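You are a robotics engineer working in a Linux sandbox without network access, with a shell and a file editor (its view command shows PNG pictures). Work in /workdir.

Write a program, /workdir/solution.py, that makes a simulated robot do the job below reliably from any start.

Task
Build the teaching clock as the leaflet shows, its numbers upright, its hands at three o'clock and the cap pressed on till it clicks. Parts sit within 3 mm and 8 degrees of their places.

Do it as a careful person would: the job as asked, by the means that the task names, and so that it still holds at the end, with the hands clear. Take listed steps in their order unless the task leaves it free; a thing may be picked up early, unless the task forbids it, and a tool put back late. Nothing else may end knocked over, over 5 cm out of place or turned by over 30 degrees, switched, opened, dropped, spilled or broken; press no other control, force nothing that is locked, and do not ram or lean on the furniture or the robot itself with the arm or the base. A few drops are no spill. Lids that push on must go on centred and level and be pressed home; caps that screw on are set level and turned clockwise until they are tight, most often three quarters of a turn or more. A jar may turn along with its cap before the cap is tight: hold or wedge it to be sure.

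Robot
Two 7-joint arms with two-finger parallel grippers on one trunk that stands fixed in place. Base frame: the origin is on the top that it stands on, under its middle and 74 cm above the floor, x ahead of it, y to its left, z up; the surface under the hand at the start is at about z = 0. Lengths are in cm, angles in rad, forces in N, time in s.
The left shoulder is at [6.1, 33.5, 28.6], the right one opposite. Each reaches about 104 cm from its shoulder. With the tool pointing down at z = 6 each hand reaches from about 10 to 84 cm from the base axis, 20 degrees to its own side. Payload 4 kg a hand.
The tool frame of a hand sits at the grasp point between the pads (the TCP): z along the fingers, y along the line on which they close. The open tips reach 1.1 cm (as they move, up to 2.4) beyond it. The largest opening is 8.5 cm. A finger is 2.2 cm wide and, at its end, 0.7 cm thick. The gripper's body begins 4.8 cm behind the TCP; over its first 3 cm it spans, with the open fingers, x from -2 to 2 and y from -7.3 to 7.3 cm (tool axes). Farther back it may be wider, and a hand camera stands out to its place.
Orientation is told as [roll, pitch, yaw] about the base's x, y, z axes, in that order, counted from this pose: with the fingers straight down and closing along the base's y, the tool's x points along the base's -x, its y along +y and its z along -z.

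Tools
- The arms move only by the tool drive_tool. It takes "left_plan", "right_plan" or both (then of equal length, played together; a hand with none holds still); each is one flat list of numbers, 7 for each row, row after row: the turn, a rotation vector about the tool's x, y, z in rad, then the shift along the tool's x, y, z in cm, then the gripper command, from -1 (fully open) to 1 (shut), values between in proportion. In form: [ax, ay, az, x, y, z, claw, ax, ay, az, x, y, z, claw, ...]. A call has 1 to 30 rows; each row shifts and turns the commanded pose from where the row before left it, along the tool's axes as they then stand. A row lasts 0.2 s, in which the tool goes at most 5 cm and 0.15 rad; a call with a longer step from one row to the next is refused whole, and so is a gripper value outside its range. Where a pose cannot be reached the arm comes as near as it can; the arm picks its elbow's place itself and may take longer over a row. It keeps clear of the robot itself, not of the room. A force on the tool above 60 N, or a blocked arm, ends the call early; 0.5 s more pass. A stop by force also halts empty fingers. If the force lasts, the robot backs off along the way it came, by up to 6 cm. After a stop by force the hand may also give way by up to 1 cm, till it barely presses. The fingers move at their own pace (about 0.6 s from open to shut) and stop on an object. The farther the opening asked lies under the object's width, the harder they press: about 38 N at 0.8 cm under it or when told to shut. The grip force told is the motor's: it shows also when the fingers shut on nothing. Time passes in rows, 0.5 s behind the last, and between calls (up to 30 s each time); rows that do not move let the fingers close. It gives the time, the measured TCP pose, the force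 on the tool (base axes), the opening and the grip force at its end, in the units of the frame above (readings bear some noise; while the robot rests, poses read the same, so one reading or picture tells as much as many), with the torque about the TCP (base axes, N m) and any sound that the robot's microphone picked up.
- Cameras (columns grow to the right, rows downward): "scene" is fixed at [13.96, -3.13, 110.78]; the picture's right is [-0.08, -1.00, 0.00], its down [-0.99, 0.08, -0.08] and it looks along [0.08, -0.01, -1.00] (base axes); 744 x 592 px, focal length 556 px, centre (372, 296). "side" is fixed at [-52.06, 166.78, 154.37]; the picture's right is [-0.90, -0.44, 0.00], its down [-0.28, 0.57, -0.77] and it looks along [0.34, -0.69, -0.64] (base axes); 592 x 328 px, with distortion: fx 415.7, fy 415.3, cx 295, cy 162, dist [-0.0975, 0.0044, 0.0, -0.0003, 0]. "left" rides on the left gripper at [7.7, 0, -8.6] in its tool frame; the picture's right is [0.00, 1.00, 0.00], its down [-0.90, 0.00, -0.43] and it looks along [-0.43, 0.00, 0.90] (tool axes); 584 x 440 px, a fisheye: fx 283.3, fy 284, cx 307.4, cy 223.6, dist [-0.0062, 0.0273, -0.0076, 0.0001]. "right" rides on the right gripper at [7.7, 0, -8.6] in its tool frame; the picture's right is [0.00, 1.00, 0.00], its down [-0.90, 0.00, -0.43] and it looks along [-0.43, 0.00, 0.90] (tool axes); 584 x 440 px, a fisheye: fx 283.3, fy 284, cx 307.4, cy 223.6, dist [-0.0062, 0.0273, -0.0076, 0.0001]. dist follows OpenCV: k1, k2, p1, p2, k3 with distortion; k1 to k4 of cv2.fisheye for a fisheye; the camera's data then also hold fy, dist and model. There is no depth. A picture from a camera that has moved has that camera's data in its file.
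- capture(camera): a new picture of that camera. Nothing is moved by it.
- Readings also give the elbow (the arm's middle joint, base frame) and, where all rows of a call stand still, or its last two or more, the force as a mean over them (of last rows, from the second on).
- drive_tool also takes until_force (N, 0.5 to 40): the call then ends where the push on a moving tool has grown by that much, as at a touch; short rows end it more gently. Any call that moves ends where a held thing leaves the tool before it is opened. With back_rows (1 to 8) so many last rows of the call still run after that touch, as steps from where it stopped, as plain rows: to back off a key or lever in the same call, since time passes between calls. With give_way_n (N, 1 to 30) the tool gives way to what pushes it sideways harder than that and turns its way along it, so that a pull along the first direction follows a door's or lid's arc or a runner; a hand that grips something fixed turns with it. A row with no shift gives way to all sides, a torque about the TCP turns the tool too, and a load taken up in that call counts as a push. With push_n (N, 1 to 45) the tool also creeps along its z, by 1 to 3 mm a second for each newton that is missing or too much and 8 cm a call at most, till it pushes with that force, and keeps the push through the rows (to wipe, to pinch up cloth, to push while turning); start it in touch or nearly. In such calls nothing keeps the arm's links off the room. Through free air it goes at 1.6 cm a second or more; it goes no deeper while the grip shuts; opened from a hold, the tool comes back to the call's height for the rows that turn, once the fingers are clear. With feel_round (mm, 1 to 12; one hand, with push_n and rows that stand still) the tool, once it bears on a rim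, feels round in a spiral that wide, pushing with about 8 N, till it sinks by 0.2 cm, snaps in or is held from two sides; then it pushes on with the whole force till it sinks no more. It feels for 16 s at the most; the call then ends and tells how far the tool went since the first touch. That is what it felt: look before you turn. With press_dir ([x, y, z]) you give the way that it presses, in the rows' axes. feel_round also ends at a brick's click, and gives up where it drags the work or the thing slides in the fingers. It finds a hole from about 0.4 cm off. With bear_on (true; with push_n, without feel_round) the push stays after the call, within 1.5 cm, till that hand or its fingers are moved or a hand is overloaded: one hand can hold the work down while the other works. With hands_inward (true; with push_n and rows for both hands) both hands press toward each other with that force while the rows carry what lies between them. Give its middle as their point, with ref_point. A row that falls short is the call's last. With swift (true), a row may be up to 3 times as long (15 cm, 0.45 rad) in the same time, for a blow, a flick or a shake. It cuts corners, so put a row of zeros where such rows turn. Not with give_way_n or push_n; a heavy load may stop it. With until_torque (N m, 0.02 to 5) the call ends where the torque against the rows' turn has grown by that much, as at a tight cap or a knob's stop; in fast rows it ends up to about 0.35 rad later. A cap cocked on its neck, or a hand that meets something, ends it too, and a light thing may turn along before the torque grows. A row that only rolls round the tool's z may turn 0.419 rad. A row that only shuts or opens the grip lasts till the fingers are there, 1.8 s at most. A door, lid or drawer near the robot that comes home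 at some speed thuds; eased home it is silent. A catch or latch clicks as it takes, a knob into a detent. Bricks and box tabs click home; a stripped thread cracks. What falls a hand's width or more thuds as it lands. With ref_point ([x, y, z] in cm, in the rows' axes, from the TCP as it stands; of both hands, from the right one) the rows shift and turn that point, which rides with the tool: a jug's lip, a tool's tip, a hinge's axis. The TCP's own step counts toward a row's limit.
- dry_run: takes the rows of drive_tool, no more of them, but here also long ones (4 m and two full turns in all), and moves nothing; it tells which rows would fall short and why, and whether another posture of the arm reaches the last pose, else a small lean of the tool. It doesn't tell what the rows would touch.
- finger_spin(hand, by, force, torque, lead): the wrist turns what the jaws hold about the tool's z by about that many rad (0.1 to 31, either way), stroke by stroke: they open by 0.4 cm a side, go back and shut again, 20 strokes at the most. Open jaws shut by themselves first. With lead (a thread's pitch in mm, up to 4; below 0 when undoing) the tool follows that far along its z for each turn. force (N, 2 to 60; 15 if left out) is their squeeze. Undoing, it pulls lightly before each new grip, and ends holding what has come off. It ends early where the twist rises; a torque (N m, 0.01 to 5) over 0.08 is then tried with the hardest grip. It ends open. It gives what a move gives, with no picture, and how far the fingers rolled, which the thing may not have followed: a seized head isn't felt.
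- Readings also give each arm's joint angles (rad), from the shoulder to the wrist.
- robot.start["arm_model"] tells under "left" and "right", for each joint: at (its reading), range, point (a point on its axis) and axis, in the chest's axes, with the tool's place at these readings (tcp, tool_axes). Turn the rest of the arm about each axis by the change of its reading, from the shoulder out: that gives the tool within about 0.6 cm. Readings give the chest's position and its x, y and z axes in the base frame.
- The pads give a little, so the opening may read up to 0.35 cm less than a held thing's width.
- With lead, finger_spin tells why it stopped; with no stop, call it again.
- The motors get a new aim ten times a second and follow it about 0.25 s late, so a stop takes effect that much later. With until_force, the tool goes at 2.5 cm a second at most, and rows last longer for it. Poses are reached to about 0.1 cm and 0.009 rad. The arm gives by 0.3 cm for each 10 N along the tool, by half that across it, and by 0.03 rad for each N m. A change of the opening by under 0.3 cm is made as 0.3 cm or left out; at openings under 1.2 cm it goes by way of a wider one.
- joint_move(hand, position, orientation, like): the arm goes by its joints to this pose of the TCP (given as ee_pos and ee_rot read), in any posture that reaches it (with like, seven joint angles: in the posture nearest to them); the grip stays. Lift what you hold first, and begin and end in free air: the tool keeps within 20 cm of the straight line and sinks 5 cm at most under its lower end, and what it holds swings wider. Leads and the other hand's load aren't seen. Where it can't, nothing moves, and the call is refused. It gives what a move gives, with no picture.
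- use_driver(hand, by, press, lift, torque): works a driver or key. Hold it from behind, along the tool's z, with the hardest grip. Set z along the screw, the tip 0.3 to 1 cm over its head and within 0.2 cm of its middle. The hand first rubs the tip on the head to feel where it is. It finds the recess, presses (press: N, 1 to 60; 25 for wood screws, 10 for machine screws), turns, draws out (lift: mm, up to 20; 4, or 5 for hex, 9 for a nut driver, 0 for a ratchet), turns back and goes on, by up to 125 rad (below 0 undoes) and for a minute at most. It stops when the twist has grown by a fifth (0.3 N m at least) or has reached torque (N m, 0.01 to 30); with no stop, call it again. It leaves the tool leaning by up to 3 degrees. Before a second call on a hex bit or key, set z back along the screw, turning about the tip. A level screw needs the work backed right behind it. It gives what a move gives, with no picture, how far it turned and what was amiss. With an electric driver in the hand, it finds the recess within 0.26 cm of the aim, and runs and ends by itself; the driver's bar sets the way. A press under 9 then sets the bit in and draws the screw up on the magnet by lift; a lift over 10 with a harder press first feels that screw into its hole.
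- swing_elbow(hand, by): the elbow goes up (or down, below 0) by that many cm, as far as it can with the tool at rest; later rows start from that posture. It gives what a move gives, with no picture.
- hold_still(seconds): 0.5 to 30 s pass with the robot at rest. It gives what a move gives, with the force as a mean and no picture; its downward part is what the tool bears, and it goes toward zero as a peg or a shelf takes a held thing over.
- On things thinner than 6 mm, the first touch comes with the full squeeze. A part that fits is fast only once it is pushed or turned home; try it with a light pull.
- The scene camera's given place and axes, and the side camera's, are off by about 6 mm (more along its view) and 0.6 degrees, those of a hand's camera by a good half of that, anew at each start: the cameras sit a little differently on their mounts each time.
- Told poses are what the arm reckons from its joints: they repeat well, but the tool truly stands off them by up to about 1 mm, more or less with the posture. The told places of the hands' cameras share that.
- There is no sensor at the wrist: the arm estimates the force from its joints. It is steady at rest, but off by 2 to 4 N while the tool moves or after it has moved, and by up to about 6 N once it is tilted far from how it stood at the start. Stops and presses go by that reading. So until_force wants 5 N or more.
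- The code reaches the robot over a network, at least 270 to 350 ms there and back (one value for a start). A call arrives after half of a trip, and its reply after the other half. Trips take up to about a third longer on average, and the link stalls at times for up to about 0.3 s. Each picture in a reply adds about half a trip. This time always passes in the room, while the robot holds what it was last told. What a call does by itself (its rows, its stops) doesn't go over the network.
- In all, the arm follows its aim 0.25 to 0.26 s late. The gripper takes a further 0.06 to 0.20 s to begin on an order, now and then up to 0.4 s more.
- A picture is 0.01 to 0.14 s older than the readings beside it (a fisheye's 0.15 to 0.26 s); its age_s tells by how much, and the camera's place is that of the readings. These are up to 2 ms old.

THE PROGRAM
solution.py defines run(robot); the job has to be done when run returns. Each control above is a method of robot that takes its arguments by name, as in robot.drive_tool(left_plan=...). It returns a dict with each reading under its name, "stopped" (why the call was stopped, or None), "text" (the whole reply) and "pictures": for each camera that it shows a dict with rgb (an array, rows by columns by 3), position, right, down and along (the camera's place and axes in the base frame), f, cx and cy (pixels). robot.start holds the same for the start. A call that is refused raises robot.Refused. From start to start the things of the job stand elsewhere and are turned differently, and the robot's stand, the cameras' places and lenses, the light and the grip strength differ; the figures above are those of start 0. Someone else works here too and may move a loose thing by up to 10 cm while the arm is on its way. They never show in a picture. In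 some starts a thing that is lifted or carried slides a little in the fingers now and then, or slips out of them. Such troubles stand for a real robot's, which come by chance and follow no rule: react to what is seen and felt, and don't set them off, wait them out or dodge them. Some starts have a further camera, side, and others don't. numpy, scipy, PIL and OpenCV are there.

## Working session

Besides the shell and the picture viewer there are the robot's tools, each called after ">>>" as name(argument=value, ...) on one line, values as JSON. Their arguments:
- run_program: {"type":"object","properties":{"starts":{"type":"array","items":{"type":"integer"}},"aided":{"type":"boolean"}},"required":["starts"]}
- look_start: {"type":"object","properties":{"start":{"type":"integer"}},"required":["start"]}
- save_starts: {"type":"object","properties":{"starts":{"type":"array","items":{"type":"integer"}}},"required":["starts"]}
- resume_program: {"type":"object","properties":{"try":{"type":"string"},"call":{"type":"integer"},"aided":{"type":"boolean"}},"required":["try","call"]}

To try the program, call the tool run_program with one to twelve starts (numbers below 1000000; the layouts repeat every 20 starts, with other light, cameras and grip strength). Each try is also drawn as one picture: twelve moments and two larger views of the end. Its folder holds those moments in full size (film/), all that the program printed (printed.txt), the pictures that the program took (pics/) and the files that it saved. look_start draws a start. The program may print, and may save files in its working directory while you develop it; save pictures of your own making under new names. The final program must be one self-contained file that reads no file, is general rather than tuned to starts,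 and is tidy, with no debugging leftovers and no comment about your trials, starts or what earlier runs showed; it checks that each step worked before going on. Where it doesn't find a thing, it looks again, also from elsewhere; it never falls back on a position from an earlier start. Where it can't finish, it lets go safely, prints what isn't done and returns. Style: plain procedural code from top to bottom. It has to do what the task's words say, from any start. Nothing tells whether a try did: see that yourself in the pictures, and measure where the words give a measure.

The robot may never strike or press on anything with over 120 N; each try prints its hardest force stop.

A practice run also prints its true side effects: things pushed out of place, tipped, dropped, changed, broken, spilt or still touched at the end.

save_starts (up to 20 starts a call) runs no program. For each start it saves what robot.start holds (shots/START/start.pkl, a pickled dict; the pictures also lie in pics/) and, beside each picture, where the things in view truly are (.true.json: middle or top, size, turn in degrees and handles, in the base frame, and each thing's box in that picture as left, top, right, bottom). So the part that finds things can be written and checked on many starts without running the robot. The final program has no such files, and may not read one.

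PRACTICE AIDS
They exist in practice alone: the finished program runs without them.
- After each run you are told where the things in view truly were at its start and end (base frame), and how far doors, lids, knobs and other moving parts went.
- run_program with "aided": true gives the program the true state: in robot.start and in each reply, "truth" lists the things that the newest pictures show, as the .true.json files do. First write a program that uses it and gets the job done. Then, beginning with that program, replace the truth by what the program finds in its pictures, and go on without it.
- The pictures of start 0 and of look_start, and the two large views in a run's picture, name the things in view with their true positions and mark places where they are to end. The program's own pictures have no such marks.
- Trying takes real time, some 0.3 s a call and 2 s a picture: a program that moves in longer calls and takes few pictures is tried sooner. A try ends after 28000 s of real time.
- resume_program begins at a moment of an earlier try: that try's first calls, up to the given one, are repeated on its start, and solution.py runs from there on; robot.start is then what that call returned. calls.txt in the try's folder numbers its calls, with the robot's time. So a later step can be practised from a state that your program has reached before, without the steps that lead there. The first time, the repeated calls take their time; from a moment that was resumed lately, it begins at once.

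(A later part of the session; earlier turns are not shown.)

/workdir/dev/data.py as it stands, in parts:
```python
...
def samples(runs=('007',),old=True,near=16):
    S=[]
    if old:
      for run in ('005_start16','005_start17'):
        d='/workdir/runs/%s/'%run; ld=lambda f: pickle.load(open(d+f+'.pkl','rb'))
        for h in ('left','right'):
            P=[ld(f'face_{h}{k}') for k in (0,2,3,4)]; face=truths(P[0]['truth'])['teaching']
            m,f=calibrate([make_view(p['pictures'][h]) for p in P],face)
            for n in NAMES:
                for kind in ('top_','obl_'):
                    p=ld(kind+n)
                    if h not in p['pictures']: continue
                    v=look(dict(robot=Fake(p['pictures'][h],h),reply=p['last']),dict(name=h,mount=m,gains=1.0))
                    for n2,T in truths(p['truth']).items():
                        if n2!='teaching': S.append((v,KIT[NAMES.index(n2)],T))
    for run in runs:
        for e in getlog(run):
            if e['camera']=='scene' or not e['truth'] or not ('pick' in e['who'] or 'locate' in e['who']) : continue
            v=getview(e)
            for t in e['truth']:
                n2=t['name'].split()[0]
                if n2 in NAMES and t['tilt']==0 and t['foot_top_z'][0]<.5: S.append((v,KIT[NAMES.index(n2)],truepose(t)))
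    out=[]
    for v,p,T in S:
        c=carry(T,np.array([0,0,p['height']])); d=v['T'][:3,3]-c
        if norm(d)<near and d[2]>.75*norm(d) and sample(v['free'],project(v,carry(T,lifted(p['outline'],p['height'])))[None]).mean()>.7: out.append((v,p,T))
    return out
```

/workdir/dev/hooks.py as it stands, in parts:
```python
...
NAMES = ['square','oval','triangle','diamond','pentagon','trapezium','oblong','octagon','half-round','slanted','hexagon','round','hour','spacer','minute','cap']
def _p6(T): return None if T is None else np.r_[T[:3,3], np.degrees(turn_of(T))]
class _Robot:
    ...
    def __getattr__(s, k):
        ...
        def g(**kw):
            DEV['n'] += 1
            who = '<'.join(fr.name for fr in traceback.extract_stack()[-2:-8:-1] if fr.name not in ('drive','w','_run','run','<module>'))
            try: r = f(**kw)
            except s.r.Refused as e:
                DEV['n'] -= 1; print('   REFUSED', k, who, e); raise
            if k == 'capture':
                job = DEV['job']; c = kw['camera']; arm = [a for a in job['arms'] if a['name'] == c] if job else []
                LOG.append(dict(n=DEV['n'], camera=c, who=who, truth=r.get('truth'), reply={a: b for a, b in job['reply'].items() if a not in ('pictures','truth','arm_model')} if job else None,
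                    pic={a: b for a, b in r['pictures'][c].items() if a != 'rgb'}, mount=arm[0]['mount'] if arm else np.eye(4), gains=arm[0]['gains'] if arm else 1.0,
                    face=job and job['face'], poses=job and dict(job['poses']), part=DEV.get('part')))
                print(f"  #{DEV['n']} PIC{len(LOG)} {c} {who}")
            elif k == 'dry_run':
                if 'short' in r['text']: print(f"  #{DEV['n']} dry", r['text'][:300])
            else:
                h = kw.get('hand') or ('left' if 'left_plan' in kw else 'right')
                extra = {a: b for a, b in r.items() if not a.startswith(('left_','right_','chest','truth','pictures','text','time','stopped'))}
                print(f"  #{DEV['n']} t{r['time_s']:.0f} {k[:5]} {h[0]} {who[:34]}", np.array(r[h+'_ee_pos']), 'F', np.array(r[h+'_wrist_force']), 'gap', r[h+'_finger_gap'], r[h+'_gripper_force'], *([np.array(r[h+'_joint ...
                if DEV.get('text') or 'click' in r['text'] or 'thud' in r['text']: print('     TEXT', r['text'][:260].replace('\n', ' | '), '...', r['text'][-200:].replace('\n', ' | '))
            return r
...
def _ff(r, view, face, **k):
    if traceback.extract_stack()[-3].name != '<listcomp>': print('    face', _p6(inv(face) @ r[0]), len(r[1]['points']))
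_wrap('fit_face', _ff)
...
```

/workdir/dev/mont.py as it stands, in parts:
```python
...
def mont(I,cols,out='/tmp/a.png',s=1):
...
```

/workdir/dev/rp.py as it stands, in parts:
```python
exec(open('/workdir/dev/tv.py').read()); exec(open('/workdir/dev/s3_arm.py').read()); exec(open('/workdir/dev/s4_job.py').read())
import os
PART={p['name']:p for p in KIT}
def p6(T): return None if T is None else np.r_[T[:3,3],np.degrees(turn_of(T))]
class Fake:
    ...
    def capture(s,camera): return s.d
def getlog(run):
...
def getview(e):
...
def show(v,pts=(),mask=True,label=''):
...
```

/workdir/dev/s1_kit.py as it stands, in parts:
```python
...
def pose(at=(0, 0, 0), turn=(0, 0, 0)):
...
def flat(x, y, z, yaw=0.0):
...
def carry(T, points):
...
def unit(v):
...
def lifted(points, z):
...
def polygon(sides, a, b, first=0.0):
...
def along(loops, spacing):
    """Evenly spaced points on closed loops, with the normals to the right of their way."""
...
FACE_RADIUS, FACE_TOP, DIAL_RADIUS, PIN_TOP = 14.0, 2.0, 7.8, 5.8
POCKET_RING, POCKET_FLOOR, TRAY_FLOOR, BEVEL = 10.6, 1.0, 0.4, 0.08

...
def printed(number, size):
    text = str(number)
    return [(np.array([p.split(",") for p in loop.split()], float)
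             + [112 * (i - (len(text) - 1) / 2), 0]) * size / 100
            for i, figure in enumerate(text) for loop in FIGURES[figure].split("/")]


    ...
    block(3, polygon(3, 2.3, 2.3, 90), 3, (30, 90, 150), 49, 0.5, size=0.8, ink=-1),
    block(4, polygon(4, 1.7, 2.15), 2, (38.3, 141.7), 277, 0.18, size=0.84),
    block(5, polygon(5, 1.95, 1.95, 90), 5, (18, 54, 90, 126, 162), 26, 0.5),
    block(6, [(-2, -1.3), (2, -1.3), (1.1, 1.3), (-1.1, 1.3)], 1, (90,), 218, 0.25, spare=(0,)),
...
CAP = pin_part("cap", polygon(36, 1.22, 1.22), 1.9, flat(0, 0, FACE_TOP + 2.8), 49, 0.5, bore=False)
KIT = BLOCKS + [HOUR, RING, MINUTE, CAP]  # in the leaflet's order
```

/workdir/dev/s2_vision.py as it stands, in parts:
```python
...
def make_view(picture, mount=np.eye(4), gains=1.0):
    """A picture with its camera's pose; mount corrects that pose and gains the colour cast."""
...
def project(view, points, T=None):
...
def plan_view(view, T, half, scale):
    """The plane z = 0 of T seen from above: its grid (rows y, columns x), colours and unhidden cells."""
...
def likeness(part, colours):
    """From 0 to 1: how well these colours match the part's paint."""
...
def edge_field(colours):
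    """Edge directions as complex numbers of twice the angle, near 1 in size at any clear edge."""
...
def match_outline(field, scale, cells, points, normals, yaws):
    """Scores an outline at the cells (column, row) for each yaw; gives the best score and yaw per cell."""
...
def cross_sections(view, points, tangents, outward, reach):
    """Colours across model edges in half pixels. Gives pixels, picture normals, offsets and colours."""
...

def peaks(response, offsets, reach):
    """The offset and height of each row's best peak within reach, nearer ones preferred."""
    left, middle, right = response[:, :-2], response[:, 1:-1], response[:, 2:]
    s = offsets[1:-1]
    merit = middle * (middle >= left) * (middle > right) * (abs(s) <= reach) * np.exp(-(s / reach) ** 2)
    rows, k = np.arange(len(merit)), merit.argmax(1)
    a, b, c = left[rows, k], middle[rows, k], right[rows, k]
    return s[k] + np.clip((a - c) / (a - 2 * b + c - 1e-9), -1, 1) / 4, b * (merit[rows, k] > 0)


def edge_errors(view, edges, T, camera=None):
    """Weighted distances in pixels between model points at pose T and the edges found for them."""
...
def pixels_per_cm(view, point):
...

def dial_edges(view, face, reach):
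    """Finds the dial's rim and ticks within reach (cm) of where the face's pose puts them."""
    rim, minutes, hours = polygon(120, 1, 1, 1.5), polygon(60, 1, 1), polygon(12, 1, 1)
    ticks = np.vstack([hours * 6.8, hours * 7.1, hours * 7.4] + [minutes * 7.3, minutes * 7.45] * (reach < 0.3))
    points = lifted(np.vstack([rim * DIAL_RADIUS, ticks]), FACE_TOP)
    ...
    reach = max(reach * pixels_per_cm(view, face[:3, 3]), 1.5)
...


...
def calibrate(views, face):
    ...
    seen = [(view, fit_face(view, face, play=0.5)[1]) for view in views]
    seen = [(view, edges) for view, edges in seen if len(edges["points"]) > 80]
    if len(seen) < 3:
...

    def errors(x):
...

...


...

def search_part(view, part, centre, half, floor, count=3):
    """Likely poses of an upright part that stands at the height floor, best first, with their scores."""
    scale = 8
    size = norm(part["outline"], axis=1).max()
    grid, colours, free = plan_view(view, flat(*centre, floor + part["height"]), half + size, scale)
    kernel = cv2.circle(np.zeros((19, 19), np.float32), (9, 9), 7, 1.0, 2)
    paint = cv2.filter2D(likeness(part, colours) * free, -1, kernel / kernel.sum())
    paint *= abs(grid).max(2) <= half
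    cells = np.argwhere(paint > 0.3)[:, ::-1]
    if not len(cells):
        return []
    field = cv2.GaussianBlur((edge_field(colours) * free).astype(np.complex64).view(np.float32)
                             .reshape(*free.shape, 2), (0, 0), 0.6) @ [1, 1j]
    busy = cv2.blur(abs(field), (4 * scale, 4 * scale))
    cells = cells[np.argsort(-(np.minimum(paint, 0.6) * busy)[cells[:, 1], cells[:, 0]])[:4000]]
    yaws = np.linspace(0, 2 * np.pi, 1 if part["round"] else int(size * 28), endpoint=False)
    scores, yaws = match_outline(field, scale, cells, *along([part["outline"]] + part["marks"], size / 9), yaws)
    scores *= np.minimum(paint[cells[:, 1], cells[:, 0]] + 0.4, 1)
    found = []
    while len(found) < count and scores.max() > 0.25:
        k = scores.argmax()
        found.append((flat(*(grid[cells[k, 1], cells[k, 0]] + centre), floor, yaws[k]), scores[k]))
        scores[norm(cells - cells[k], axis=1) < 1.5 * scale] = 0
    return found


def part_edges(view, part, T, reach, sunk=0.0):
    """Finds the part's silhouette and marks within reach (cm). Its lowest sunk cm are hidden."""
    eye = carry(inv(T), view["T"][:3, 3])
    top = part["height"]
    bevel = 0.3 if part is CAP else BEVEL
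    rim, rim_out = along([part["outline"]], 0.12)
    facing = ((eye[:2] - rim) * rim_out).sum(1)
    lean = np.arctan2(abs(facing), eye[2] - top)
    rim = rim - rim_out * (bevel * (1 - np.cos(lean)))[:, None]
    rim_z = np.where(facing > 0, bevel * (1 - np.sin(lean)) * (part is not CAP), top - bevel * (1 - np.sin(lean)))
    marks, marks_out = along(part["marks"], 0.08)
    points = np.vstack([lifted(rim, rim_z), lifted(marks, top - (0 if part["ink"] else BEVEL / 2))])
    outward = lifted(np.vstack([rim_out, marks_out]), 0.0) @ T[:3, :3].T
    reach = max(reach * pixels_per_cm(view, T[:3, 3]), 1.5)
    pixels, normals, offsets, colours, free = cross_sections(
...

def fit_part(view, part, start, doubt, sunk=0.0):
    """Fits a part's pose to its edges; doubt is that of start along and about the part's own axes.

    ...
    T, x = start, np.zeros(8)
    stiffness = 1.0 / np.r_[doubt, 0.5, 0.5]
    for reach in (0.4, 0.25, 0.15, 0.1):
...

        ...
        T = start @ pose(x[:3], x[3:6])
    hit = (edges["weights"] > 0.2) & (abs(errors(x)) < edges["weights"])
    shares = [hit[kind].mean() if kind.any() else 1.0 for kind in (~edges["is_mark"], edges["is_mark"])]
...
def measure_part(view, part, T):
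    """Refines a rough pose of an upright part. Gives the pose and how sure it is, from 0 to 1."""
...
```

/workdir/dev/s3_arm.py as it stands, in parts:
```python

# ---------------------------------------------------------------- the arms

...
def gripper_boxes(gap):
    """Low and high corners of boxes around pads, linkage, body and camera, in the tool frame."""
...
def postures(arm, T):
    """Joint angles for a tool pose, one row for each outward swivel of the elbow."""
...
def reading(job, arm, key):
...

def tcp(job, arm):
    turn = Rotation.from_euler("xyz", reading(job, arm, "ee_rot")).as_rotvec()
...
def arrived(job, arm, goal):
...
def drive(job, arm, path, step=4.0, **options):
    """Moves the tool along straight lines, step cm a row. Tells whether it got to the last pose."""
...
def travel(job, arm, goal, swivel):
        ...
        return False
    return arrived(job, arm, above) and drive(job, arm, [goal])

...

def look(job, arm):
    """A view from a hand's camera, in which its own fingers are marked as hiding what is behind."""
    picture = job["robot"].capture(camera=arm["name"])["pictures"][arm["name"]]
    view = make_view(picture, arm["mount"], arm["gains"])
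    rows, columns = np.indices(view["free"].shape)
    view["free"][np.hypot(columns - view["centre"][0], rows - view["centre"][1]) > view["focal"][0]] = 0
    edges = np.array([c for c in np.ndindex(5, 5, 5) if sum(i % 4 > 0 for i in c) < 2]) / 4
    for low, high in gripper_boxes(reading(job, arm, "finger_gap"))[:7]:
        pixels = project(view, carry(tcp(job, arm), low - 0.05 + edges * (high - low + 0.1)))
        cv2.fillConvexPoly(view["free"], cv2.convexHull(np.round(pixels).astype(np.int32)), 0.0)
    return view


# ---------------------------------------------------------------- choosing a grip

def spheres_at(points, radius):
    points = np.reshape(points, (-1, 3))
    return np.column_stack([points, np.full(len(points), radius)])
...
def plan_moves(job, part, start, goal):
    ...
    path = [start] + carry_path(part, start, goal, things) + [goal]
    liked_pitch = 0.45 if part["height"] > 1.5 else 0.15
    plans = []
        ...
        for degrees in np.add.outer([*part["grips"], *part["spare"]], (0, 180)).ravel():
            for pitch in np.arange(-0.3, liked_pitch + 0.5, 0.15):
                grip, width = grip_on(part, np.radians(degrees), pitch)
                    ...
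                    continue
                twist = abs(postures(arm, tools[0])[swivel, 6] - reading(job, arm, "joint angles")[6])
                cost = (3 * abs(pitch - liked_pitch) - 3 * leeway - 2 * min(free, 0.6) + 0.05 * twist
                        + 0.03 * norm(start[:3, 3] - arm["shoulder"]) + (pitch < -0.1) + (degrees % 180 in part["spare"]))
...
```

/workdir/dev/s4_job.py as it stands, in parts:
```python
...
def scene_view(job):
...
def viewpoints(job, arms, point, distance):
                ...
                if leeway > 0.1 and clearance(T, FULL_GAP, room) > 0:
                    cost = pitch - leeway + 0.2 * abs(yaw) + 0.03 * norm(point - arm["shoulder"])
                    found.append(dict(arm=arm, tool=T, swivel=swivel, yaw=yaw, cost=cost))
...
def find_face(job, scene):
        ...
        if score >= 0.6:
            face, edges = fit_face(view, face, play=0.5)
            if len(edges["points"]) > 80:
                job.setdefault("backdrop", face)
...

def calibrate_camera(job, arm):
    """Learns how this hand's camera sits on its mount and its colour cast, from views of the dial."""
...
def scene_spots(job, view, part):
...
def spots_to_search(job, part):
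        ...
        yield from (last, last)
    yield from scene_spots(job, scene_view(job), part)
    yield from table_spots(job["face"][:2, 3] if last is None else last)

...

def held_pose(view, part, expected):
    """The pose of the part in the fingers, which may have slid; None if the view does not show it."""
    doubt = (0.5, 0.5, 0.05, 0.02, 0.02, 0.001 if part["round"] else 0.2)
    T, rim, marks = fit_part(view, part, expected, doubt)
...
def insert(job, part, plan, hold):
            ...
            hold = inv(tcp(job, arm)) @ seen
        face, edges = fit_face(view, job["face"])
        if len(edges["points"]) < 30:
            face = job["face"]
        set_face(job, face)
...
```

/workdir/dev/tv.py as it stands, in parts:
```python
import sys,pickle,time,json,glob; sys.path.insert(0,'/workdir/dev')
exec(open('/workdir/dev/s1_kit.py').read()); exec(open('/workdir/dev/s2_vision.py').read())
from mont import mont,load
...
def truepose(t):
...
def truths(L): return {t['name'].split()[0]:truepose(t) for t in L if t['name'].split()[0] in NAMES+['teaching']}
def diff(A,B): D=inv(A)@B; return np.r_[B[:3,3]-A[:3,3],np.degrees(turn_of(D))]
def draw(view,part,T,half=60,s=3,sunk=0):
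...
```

```bash
cd /workdir; python3 - <<'E'
def sub(p,pairs):
    s=open(p).read()
    for a,b in pairs:
        assert a in s,a
        s=s.replace(a,b)
    open(p,'w').write(s)
def cut(p,a,b,new):
    s=open(p).read(); i=s.index(a); j=s.index(b,i); open(p,'w').write(s[:i]+new+s[j:])
open('/workdir/dev/ed.py','w').write('''
def sub(p,pairs):
    p='/workdir/dev/'+p; s=open(p).read()
    for a,b in pairs:
        assert a in s,a
        s=s.replace(a,b)
    open(p,'w').write(s)
def cut(p,a,b,new):
    p='/workdir/dev/'+p; s=open(p).read(); i=s.index(a); j=s.index(b,i) if b else len(s); open(p,'w').write(s[:i]+new+s[j:])
''')
sub('/workdir/dev/s1_kit.py',[('size=0.84','size=0.85'),('+ [112 * (i - (len(text) - 1) / 2), 0]) * size / 100','+ [110.5 * (i - (len(text) - 1) / 2), 1.5]) * [0.0102, 0.01] * size'),('polygon(5, 1.95, 1.95, 90)','polygon(5, 1.98, 1.98, 90)'),('1.0, 0.4, 0.08','1.0, 0.4, 0.1')])
V='/workdir/dev/s2_vision.py'
cut(V,'def dial_edges','def calibrate','''def face_edges(view, face, reach):
    """Finds the dial's rim and ticks and the face's outer rim within reach (cm) of their expected places."""
    rim, minutes, hours = polygon(120, 1, 1, 1.5), polygon(60, 1, 1), polygon(12, 1, 1)
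    ticks = np.vstack([hours * 6.8, hours * 7.1, hours * 7.4] + [minutes * 7.3, minutes * 7.45] * (reach < 0.3))
    outer = rim[rim @ carry(inv(face), view["T"][:3, 3])[:2] < FACE_RADIUS]
    points = np.vstack([lifted(rim * DIAL_RADIUS, FACE_TOP), lifted(ticks, FACE_TOP),
                        lifted(outer * (FACE_RADIUS - BEVEL / 2), FACE_TOP - BEVEL / 2)])
    kind = np.repeat([0, 1, 2], [len(rim), len(ticks), len(outer)])
    across = lifted(np.vstack([rim, unit(ticks)[:, ::-1] * [-1, 1], outer]), 0.0) @ face[:3, :3].T
    reach = max(reach * pixels_per_cm(view, face[:3, 3]), 1.5)
    pixels, normals, offsets, colours, free = cross_sections(
        view, carry(face, points), np.cross(across, face[:3, 2]), across, reach)
    light = colours.mean(2)
    pale = colours[..., 2] - 0.5 * colours[..., 0]
    blueness = colours[..., 2] / (colours[..., 0] + 0.01)
    white_to_wood = np.clip(np.roll(blueness, 4, 1) - np.roll(blueness, -4, 1), 0, 0.1) * 10
    white_to_wood *= np.minimum(np.roll(blueness, 4, 1) > 0.7, np.roll(light, -4, 1) > 0.4 * light)
    sides = np.minimum(np.roll(light, 4, 1), np.roll(light, -4, 1)) + 0.01
    response = np.choose(kind[:, None], [-np.gradient(pale, axis=1) / (light + 0.05) * white_to_wood * 3,
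                                         (1 - light / sides) * (blueness > 0.7) * (sides > 0.15),
                                         contrast(colours) / (light + 0.3)])
    offset, height = peaks(response, offsets, reach)
    weights = np.clip(height / 0.12, 0, 1) * (height > 0.04) * np.where(kind == 2, 0.6, 1.0)
    return dict(points=points[free], normals=normals[free], weights=weights[free],
                pixels=(pixels + normals * offset[:, None])[free])


def fit_face(view, face, play=0.1):
    """Fits the face's pose to its edges; play is the doubt about that pose, in cm.

    Gives the pose, or None if too few edges agree with it, and the edges that do.
    """
    start, x = face, np.zeros(6)
    stiffness = 0.3 / (play * np.array([5, 5, 1, 0.04, 0.04, 0.05]))
    for reach in (min(0.1 + 4 * play, 1.0), 0.4, 0.25, 0.15):
        edges = face_edges(view, face, reach)
        x = least_squares(lambda x: np.r_[edge_errors(view, edges, start @ pose(x[:3], x[3:])), x * stiffness],
                          x, loss="cauchy", f_scale=0.3 + reach * 2, x_scale=[1, 1, 1, 0.1, 0.1, 0.1]).x
        face = start @ pose(x[:3], x[3:])
    close = abs(edge_errors(view, edges, face)) < 0.7 * edges["weights"]
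    agreed = close.sum() >= max(20, 0.35 * len(close))
    return face if agreed else None, {key: value[close] for key, value in edges.items()}


''')
sub(V,[('def peaks(','''def contrast(colours):
    """The strength of the change of colour along each cross section."""
    return norm(np.gradient(colours + 1.5 * (colours - colours.mean(2, keepdims=True)), axis=1), axis=2)


def peaks('''),('if len(edges["points"]) > 80]','if len(edges["points"]) > 100]')])
cut(V,'def search_part','def fit_part','''def search_part(view, part, centre, half, floor, count=3):
    """Likely poses of an upright part that stands at the height floor, best first, with their scores."""
    scale = 8
    size = norm(part["outline"], axis=1).max()
    grid, colours, free = plan_view(view, flat(*centre, floor + part["height"]), half + size, scale)
    kernel = cv2.circle(np.zeros((19, 19), np.float32), (9, 9), 7, 1.0, 2)
    paint = np.minimum(cv2.filter2D(likeness(part, colours) * free, -1, kernel / kernel.sum()), 0.6)
    field = cv2.GaussianBlur((edge_field(colours) * free).astype(np.complex64).view(np.float32)
                             .reshape(*free.shape, 2), (0, 0), 0.6) @ [1, 1j]
    if part["ink"]:  # glare can bleach the paint, but the number still shows as a knot of edges
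        interest = (paint + 0.2) * (cv2.blur(abs(field), (13, 13)) - abs(cv2.blur(field.real, (13, 13))))
    else:
        interest = paint * (paint > 0.25) * cv2.blur(abs(field), (4 * scale, 4 * scale))
    interest *= abs(grid).max(2) <= half
    cells = np.argwhere(interest > max(np.sort(interest, None)[-5000:][0], 0))[:, ::-1]
    if not len(cells):
        return []
    yaws = np.linspace(0, 2 * np.pi, 1 if part["round"] else int(size * 28), endpoint=False)
    scores, yaws = match_outline(field, scale, cells, *along([part["outline"]] + part["marks"], size / 9), yaws)
    scores *= 0.7 + 0.5 * paint[cells[:, 1], cells[:, 0]]
    found = []
    while len(found) < count and scores.max() > 0.25:
        k = scores.argmax()
        found.append((flat(*(grid[cells[k, 1], cells[k, 0]] + centre), floor, yaws[k]), scores[k]))
        scores[norm(cells - cells[k], axis=1) < 1.5 * scale] = 0
    return found


def part_edges(view, part, T, reach, sunk=0.0):
    """Finds the part's outline and marks within reach (cm). Its lowest sunk cm are hidden."""
    eye, top = carry(inv(T), view["T"][:3, 3]), part["height"]
    rim, rim_out = along([part["outline"]], 0.12)
    lean = np.arctan2(((eye[:2] - rim) * rim_out).sum(1), eye[2] - top)
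    side_seen = lean > 0.2
    upper = ~side_seen | (part["ink"] != 0)
    shoulder = (0.3 if part is CAP else 0.0) * (1 - np.cos(lean)), 0.2 if part is CAP else BEVEL
    marks, marks_out = along(part["marks"], 0.08)
    points = np.vstack([lifted(rim - rim_out * (0.01 + shoulder[0][:, None]), top - shoulder[1])[upper],
                        lifted(rim - rim_out * 0.01, BEVEL / 2)[side_seen],
                        lifted(marks, top - (0 if part["ink"] else BEVEL / 2))])
    outward = lifted(np.vstack([rim_out[upper], rim_out[side_seen], marks_out]), 0.0) @ T[:3, :3].T
    is_mark = np.arange(len(points)) >= len(points) - len(marks)
    inner = np.r_[side_seen[upper], np.zeros(side_seen.sum(), bool), np.ones(len(marks), bool)]
    reach = max(reach * pixels_per_cm(view, T[:3, 3]), 1.5)
    pixels, normals, offsets, colours, free = cross_sections(
        view, carry(T, points), np.cross(outward, T[:3, 2]), outward, reach)
    response, paint = contrast(colours), likeness(part, colours)
    inside, outside = np.roll(paint, 4, 1), np.roll(paint, -4, 1)
    response[~inner] *= (np.minimum(0.35 + 2 * inside, 1) * (1 - 0.7 * outside))[~inner]
    if part["ink"]:
        ink = colours.min(2) if part["ink"] > 0 else -colours.max(2)
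        response[is_mark] = -2 * np.gradient(ink, axis=1)[is_mark]
    offset, height = peaks(response, offsets, reach)
    shown = free & (points[:, 2] >= sunk)
    weights = np.clip(height / 0.03 - 0.3, 0, 1) * np.where(inner & ~(is_mark & (part["ink"] != 0)), 0.5, 1.0)
    return dict(points=points[shown], normals=normals[shown], weights=weights[shown], is_mark=is_mark[shown],
                pixels=(pixels + normals * offset[:, None])[shown])


''')
sub(V,[('stiffness = 1.0 / np.r_[doubt, 0.5, 0.5]','stiffness = 1.0 / np.r_[doubt, 0.3, 0.1]'),('hit = (edges["weights"] > 0.2) &','hit = (edges["weights"] > 0.1) &')])
A='/workdir/dev/s3_arm.py'
cut(A,'def look(','# ------','''def look(job, arm):
    """A view from a hand's camera, in which the gripper is marked as hiding what is behind it."""
    picture = job["robot"].capture(camera=arm["name"])["pictures"][arm["name"]]
    view = make_view(picture, arm["mount"], arm["gains"])
    edges = np.array([c for c in np.ndindex(5, 5, 5) if sum(i % 4 > 0 for i in c) < 2]) / 4
    covered = np.zeros((7, *view["free"].shape), np.uint8)
    for canvas, (low, high) in zip(covered, gripper_boxes(reading(job, arm, "finger_gap"))):
        pixels = project(view, carry(tcp(job, arm), low - 0.03 + edges * (high - low + 0.06)))
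        cv2.fillConvexPoly(canvas, cv2.convexHull(np.round(pixels).astype(np.int32)), 1)
    dark = cv2.dilate(np.uint8((view["image"].max(2) < 0.3) & (np.ptp(view["image"], axis=2) < 0.08)), None, iterations=2)
    rows, columns = np.indices(dark.shape)
    beyond_lens = np.hypot(columns - view["centre"][0], rows - view["centre"][1]) > 1.05 * view["focal"][0]
    view["free"][covered[[0, 1, 3, 4]].any(0) | covered.any(0) & (dark > 0) | beyond_lens] = 0
    return view


''')
sub(A,[('    return arrived(job, arm, above) and drive(job, arm, [goal])','''    settled = above[2, 3] == goal[2, 3] and abs(reading(job, arm, "finger_gap") - arm["gap"]) < 0.3
    return arrived(job, arm, above) and (settled or drive(job, arm, [goal]))'''),
('liked_pitch = 0.45 if','liked_pitch = 0.3 if'),('np.arange(-0.3, liked_pitch + 0.5, 0.15)','np.arange(-0.3, liked_pitch + 0.65, 0.15)'),
('''                twist = abs(postures(arm, tools[0])[swivel, 6] - reading(job, arm, "joint angles")[6])
''',''),('+ 0.05 * twist','+ 0.08 * twist(job, arm, tools[0], swivel)'),
('def tcp(job','''def twist(job, arm, T, swivel):
    """How far the last joint has to roll to get to this pose."""
    return abs(postures(arm, T)[swivel, 6] - reading(job, arm, "joint angles")[6])


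def tcp(job''')])
J='/workdir/dev/s4_job.py'
sub(J,[('cost = pitch - leeway + 0.2 * abs(yaw) + 0.03 * norm(point - arm["shoulder"])','cost = (pitch - leeway + 0.2 * abs(yaw) + 0.03 * norm(point - arm["shoulder"])\n                            + 0.08 * twist(job, arm, T, swivel))'),
('''            face, edges = fit_face(view, face, play=0.5)
            if len(edges["points"]) > 80:''','''            face = fit_face(view, face, play=0.5)[0]
            if face is not None:'''),
('''        face, edges = fit_face(view, job["face"])
        if len(edges["points"]) < 30:
            face''','''        face = fit_face(view, job["face"])[0]
        if face is None:
            face'''),
('''    face, edges = fit_face(view, job["face"])
    seat = (face if len(edges["points"]) >= 30 else job["face"])''','''    face = fit_face(view, job["face"])[0]
    seat = (job["face"] if face is None else face)'''),
('doubt = (0.5, 0.5, 0.05, 0.02, 0.02,','doubt = (0.5, 0.5, 0.2, 0.01, 0.01,'),
('''    yield from scene_spots(job, scene_view(job), part)
''','''    yield from np.repeat(scene_spots(job, scene_view(job), part), 2, axis=0)
''')])
sub('/workdir/dev/hooks.py',[("print('    face', _p6(inv(face) @ r[0]), len(r[1]['points']))","print('    face', None if r[0] is None else _p6(inv(face) @ r[0]), len(r[1]['points']))"),("if not a.startswith(('left_','right_',","if not a.startswith(('left','right',"),("'<listcomp>'","'calibrate'")])
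E
cat > /tmp/t9.py <<'E'
exec(open('/workdir/dev/rp.py').read()); exec(open('/workdir/dev/data.py').read())
S=samples(near=26); G={}
t0=time.time()
for v,p,T in S:
    f=search_part(v,p,T[:2,3]+[3,-2],10,.4)
    if not f: G.setdefault(p['name'],[]).append([0,0,0,0,0,0,0,99]); continue
    T1,q=measure_part(v,p,f[0][0]); d=diff(T,T1); G.setdefault(p['name'],[]).append([f[0][1],f[1][1] if len(f)>1 else 0,q,*d[:3],0 if p['round'] else d[5],norm(v['T'][:3,3]-T[:3,3])])
print((time.time()-t0)/len(S))
for p in KIT[:-1]:
    X=np.array(G[p['name']]); ok=(X[:,2]>.72); good=(norm(X[:,3:5],axis=1)<.5)&(abs(X[:,6])<5); c=ok&good&(X[:,7]<18)
    print(p['name'],len(X),'ok',ok.sum(),'wrong',(ok&~good).sum(),'score',np.percentile(X[ok,0],[0,50]),'2nd',np.median(X[:,1]).round(2),'q',np.percentile(X[ok,2],[10,50]),'z',X[c,5].mean().round(3),X[c,5].std().round(3),'yaw',X[c,6].mean().round(2),X[c,6].std().round(2),'miss',X[~ok][:,[0,2]].round(2).tolist())
E
python3 /tmp/t9.py; python3 - <<'E'
exec(open('/workdir/dev/rp.py').read())
L=getlog('007'); I=[]
for e in L:
    if 'insert' in e['who']:
        v=getview(e); f,ed=fit_face(v,e['face']); part=PART[e['part']]; n=NAMES[[p['name'] for p in KIT].index(e['part'])]
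        start=[f for f in e['fits'] if f[0]=='held_pose'][0][2]
        T,a,b=fit_part(v,part,start,(0.5, 0.5, 0.2, 0.01, 0.01, 0.001 if part["round"] else 0.2))
        t=[t for t in e['truth'] if t['name'].split()[0]==n]
        print(n,len(ed['points']),len(face_edges(v,f,.15)['points']),diff(truths(e['truth'])['teaching'],f),t and diff(truepose(t[0]),T),round(a,2),round(b,2))
        if e['k'] in (42,52,58,67): I.append(show(v,ed['pixels']))
mont(I,2)
E
```

```text
0.12305916192938253
block 1 21 ok 21 wrong 0 score [0.529 0.702] 2nd 0.33 q [0.896 0.978] z 0.042 0.095 yaw -0.28 0.43 miss []
block 2 19 ok 19 wrong 0 score [0.529 0.79 ] 2nd 0.36 q [0.893 0.983] z -0.095 0.043 yaw -0.04 0.45 miss []
block 3 21 ok 20 wrong 0 score [0.639 0.716] 2nd 0.29 q [0.975 0.986] z 0.014 0.148 yaw -0.21 0.49 miss [[0.67, 0.72]]
block 4 21 ok 21 wrong 0 score [0.485 0.658] 2nd 0.29 q [0.955 0.983] z -0.126 0.036 yaw -0.05 0.16 miss []
block 5 18 ok 11 wrong 0 score [0.361 0.663] 2nd 0.3 q [0.795 0.975] z 0.052 0.114 yaw 0.04 0.36 miss [[0.34, 0.07], [0.34, 0.57], [0.34, 0.11], [0.35, 0.5], [0.38, 0.54], [0.37, 0.51], [0.35, 0.53]]
block 6 29 ok 28 wrong 0 score [0.502 0.769] 2nd 0.37 q [0.942 0.991] z -0.005 0.052 yaw -0.15 0.52 miss [[0.41, -0.37]]
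block 7 15 ok 13 wrong 0 score [0.556 0.754] 2nd 0.34 q [0.921 0.983] z -0.034 0.035 yaw 0.01 0.26 miss [[0.33, 0.02], [0.33, 0.17]]
block 8 21 ok 21 wrong 0 score [0.705 0.78 ] 2nd 0.32 q [0.978 0.991] z -0.054 0.041 yaw -0.11 0.54 miss []
block 9 25 ok 25 wrong 0 score [0.635 0.762] 2nd 0.35 q [0.937 0.984] z -0.01 0.097 yaw 0.28 0.19 miss []
block 10 22 ok 22 wrong 0 score [0.66  0.709] 2nd 0.28 q [0.97  0.989] z -0.03 0.057 yaw -0.15 0.5 miss []
block 11 23 ok 22 wrong 0 score [0.466 0.647] 2nd 0.29 q [0.958 0.975] z -0.004 0.047 yaw -0.13 0.44 miss [[0.4, 0.64]]
block 12 19 ok 19 wrong 0 score [0.557 0.712] 2nd 0.32 q [0.971 0.983] z -0.019 0.047 yaw -0.19 0.19 miss []
hour hand 12 ok 12 wrong 0 score [0.746 0.882] 2nd 0.26 q [0.979 1.   ] z -0.043 0.067 yaw 0.05 0.16 miss []
spacer ring 18 ok 15 wrong 0 score [0.782 0.852] 2nd 0.0 q [0.757 0.918] z 0.063 0.119 yaw 0.0 0.0 miss [[0.84, 0.65], [0.88, 0.57], [0.9, 0.67]]
minute hand 15 ok 15 wrong 0 score [0.46 0.79] 2nd 0.34 q [0.974 1.   ] z -0.055 0.046 yaw -0.19 0.38 miss []
square 281 354 [-0.073 -0.001  0.016  0.027  0.037  0.254] [-0.216  0.053  0.524 -0.075 -0.356  1.294] 0.9 0.97
oval 142 157 [-0.067  0.016  0.045 -0.025  0.046 -0.024] [-0.087  0.016 -0.052 -0.121 -0.128 -0.404] 0.93 1.0
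triangle 177 235 [-0.059  0.003  0.018 -0.044  0.041  0.216] [ 0.031  0.071 -0.145 -0.007  0.022  1.23 ] 0.63 1.0
triangle 168 246 [-0.073 -0.001  0.03  -0.11   0.128  0.264] [-0.051  0.08   0.02  -0.026  0.189  1.212] 0.58 1.0
diamond 276 279 [-0.041 -0.014  0.008 -0.045 -0.052 -0.064] [ 0.025  0.022 -0.117 -0.322  0.287  0.042] 0.67 1.0
pentagon 121 127 [-0.041 -0.024  0.017 -0.081 -0.17  -0.053] [-0.046  0.001  0.025 -0.187 -0.497 -0.389] 0.82 1.0
trapezium 61 69 [-0.068  0.111  0.013 -0.072  0.143  0.17 ] [-0.087  0.089 -0.076 -0.146 -0.267 -0.359] 1.0 1.0
oblong 145 150 [-0.085  0.033  0.005 -0.158  0.037 -0.086] [-0.043  0.004  0.082  0.046 -0.219  0.196] 0.96 1.0
octagon 200 243 [-0.02   0.069  0.07   0.076  0.024  0.182] [ 0.003  0.071 -0.07  -0.175 -0.212  0.586] 0.87 1.0
half-round 77 87 [-0.064  0.02   0.013 -0.039  0.146 -0.042] [-0.065  0.005  0.027 -0.21   0.2   -1.08 ] 0.86 1.0
slanted 251 284 [ 0.054  0.081  0.05  -0.     0.028  0.204] [ 0.024  0.018 -0.052  0.297 -0.062 -0.028] 1.0 1.0
hexagon 205 238 [ 0.089 -0.017  0.052 -0.049 -0.054  0.195] [ 0.116  0.014  0.13   0.457  0.139 -0.345] 0.85 0.99
round 314 347 [-0.028  0.     0.043 -0.166 -0.159 -0.028] [-0.011  0.017  0.115  0.344  0.363  0.035] 0.95 1.0
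hour 300 312 [-0.079  0.093  0.01  -0.107 -0.05  -0.034] [-0.034  0.048 -0.049 -0.059  0.405 -0.001] 0.87 0.65
spacer 318 323 [-0.077  0.044  0.016 -0.159 -0.095 -0.057] [-0.105 -0.087  0.145 -0.035  0.017 90.   ] 0.84 0.76
minute 259 320 [ 0.023 -0.026  0.055 -0.046  0.057  0.259] [-0.043 -0.023  0.258 -0.095  1.057 -0.197] 0.87 0.7
minute 264 320 [-0.003 -0.014  0.035 -0.05   0.028  0.199] [-0.074 -0.031  0.013  0.285  0.863  0.037] 0.87 0.51
cap 253 300 [-0.062  0.039  0.025 -0.08   0.061  0.245] [] 0.84 1.0
```

View /tmp/a.png

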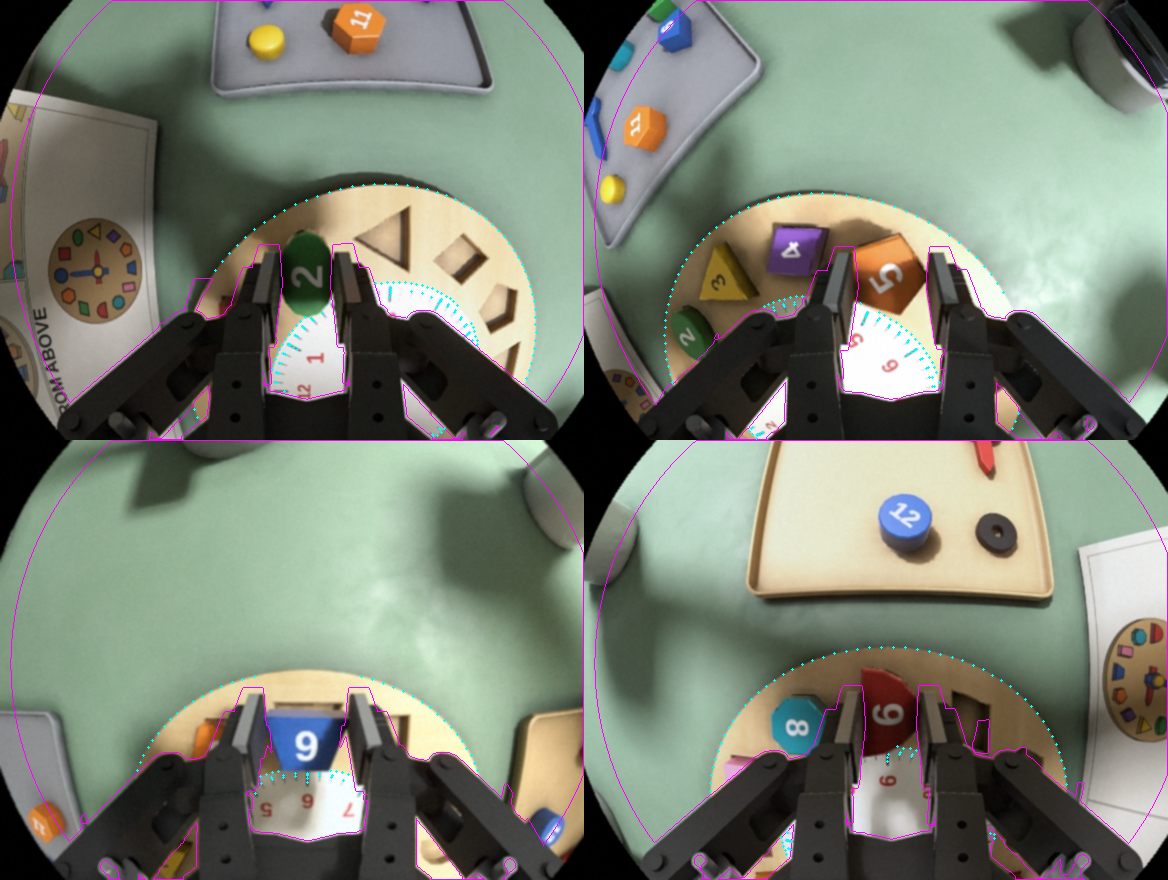

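```bash
cd /workdir; python3 - <<'E'
exec(open('/workdir/dev/rp.py').read())
L=getlog('007'); I=[]
for e in L:
    if 'insert' in e['who'] and e['part'] in ('block 1','block 3','block 4'):
        v=getview(e); part=PART[e['part']]; n=NAMES[[p['name'] for p in KIT].index(e['part'])]
        start=[f for f in e['fits'] if f[0]=='held_pose'][0][2]
        T,a,b=fit_part(v,part,start,(0.5, 0.5, 0.2, 0.01, 0.01, 0.001 if part["round"] else 0.2))
        t=[t for t in e['truth'] if t['name'].split()[0]==n][0]; print(t,p6(start),p6(T),e['pic'].get('age_s'))
        I+=[draw(v,part,T,s=4,half=55),draw(v,part,truepose(t),s=4,half=55)]
mont(I[:4]+I[6:],2)
E
```

```text
{'name': 'square number block', 'centre': [46.1, 1.7, 4.3], 'size': [2.9, 2.9, 2.4], 'yaw': -90.0, 'tilt': 2, 'foot_top_z': [3.0, 5.6]} [ 45.95    1.805   3.38   -0.242  -0.243 -89.701] [ 45.884   1.753   3.524  -0.337  -0.22  -88.706] 0.191
{'name': 'triangle number block', 'centre': [37.3, -3.6, 4.8], 'size': [4.0, 3.4, 2.4], 'yaw': -90.0, 'tilt': 0, 'foot_top_z': [3.6, 6.0]} [ 36.756  -3.573   3.538   0.091   0.094 -89.738] [ 36.756  -3.529   3.455   0.012   0.023 -88.77 ] 0.211
{'name': 'triangle number block', 'centre': [37.4, -3.6, 4.7], 'size': [4.0, 3.4, 2.4], 'yaw': -90.0, 'tilt': 4, 'foot_top_z': [3.4, 6.1]} [ 36.774  -3.535   3.478   0.039   0.275 -89.946] [ 36.774  -3.52    3.42    0.128   0.168 -88.787] 0.196
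{'name': 'diamond number block', 'centre': [31.4, -2.2, 4.7], 'size': [3.4, 4.3, 2.4], 'yaw': -90.0, 'tilt': 0, 'foot_top_z': [3.5, 5.9]} [ 31.382  -2.173   3.414  -0.038   0.316 -89.82 ] [ 31.425  -2.178   3.383  -0.027   0.478 -89.958] 0.184
```

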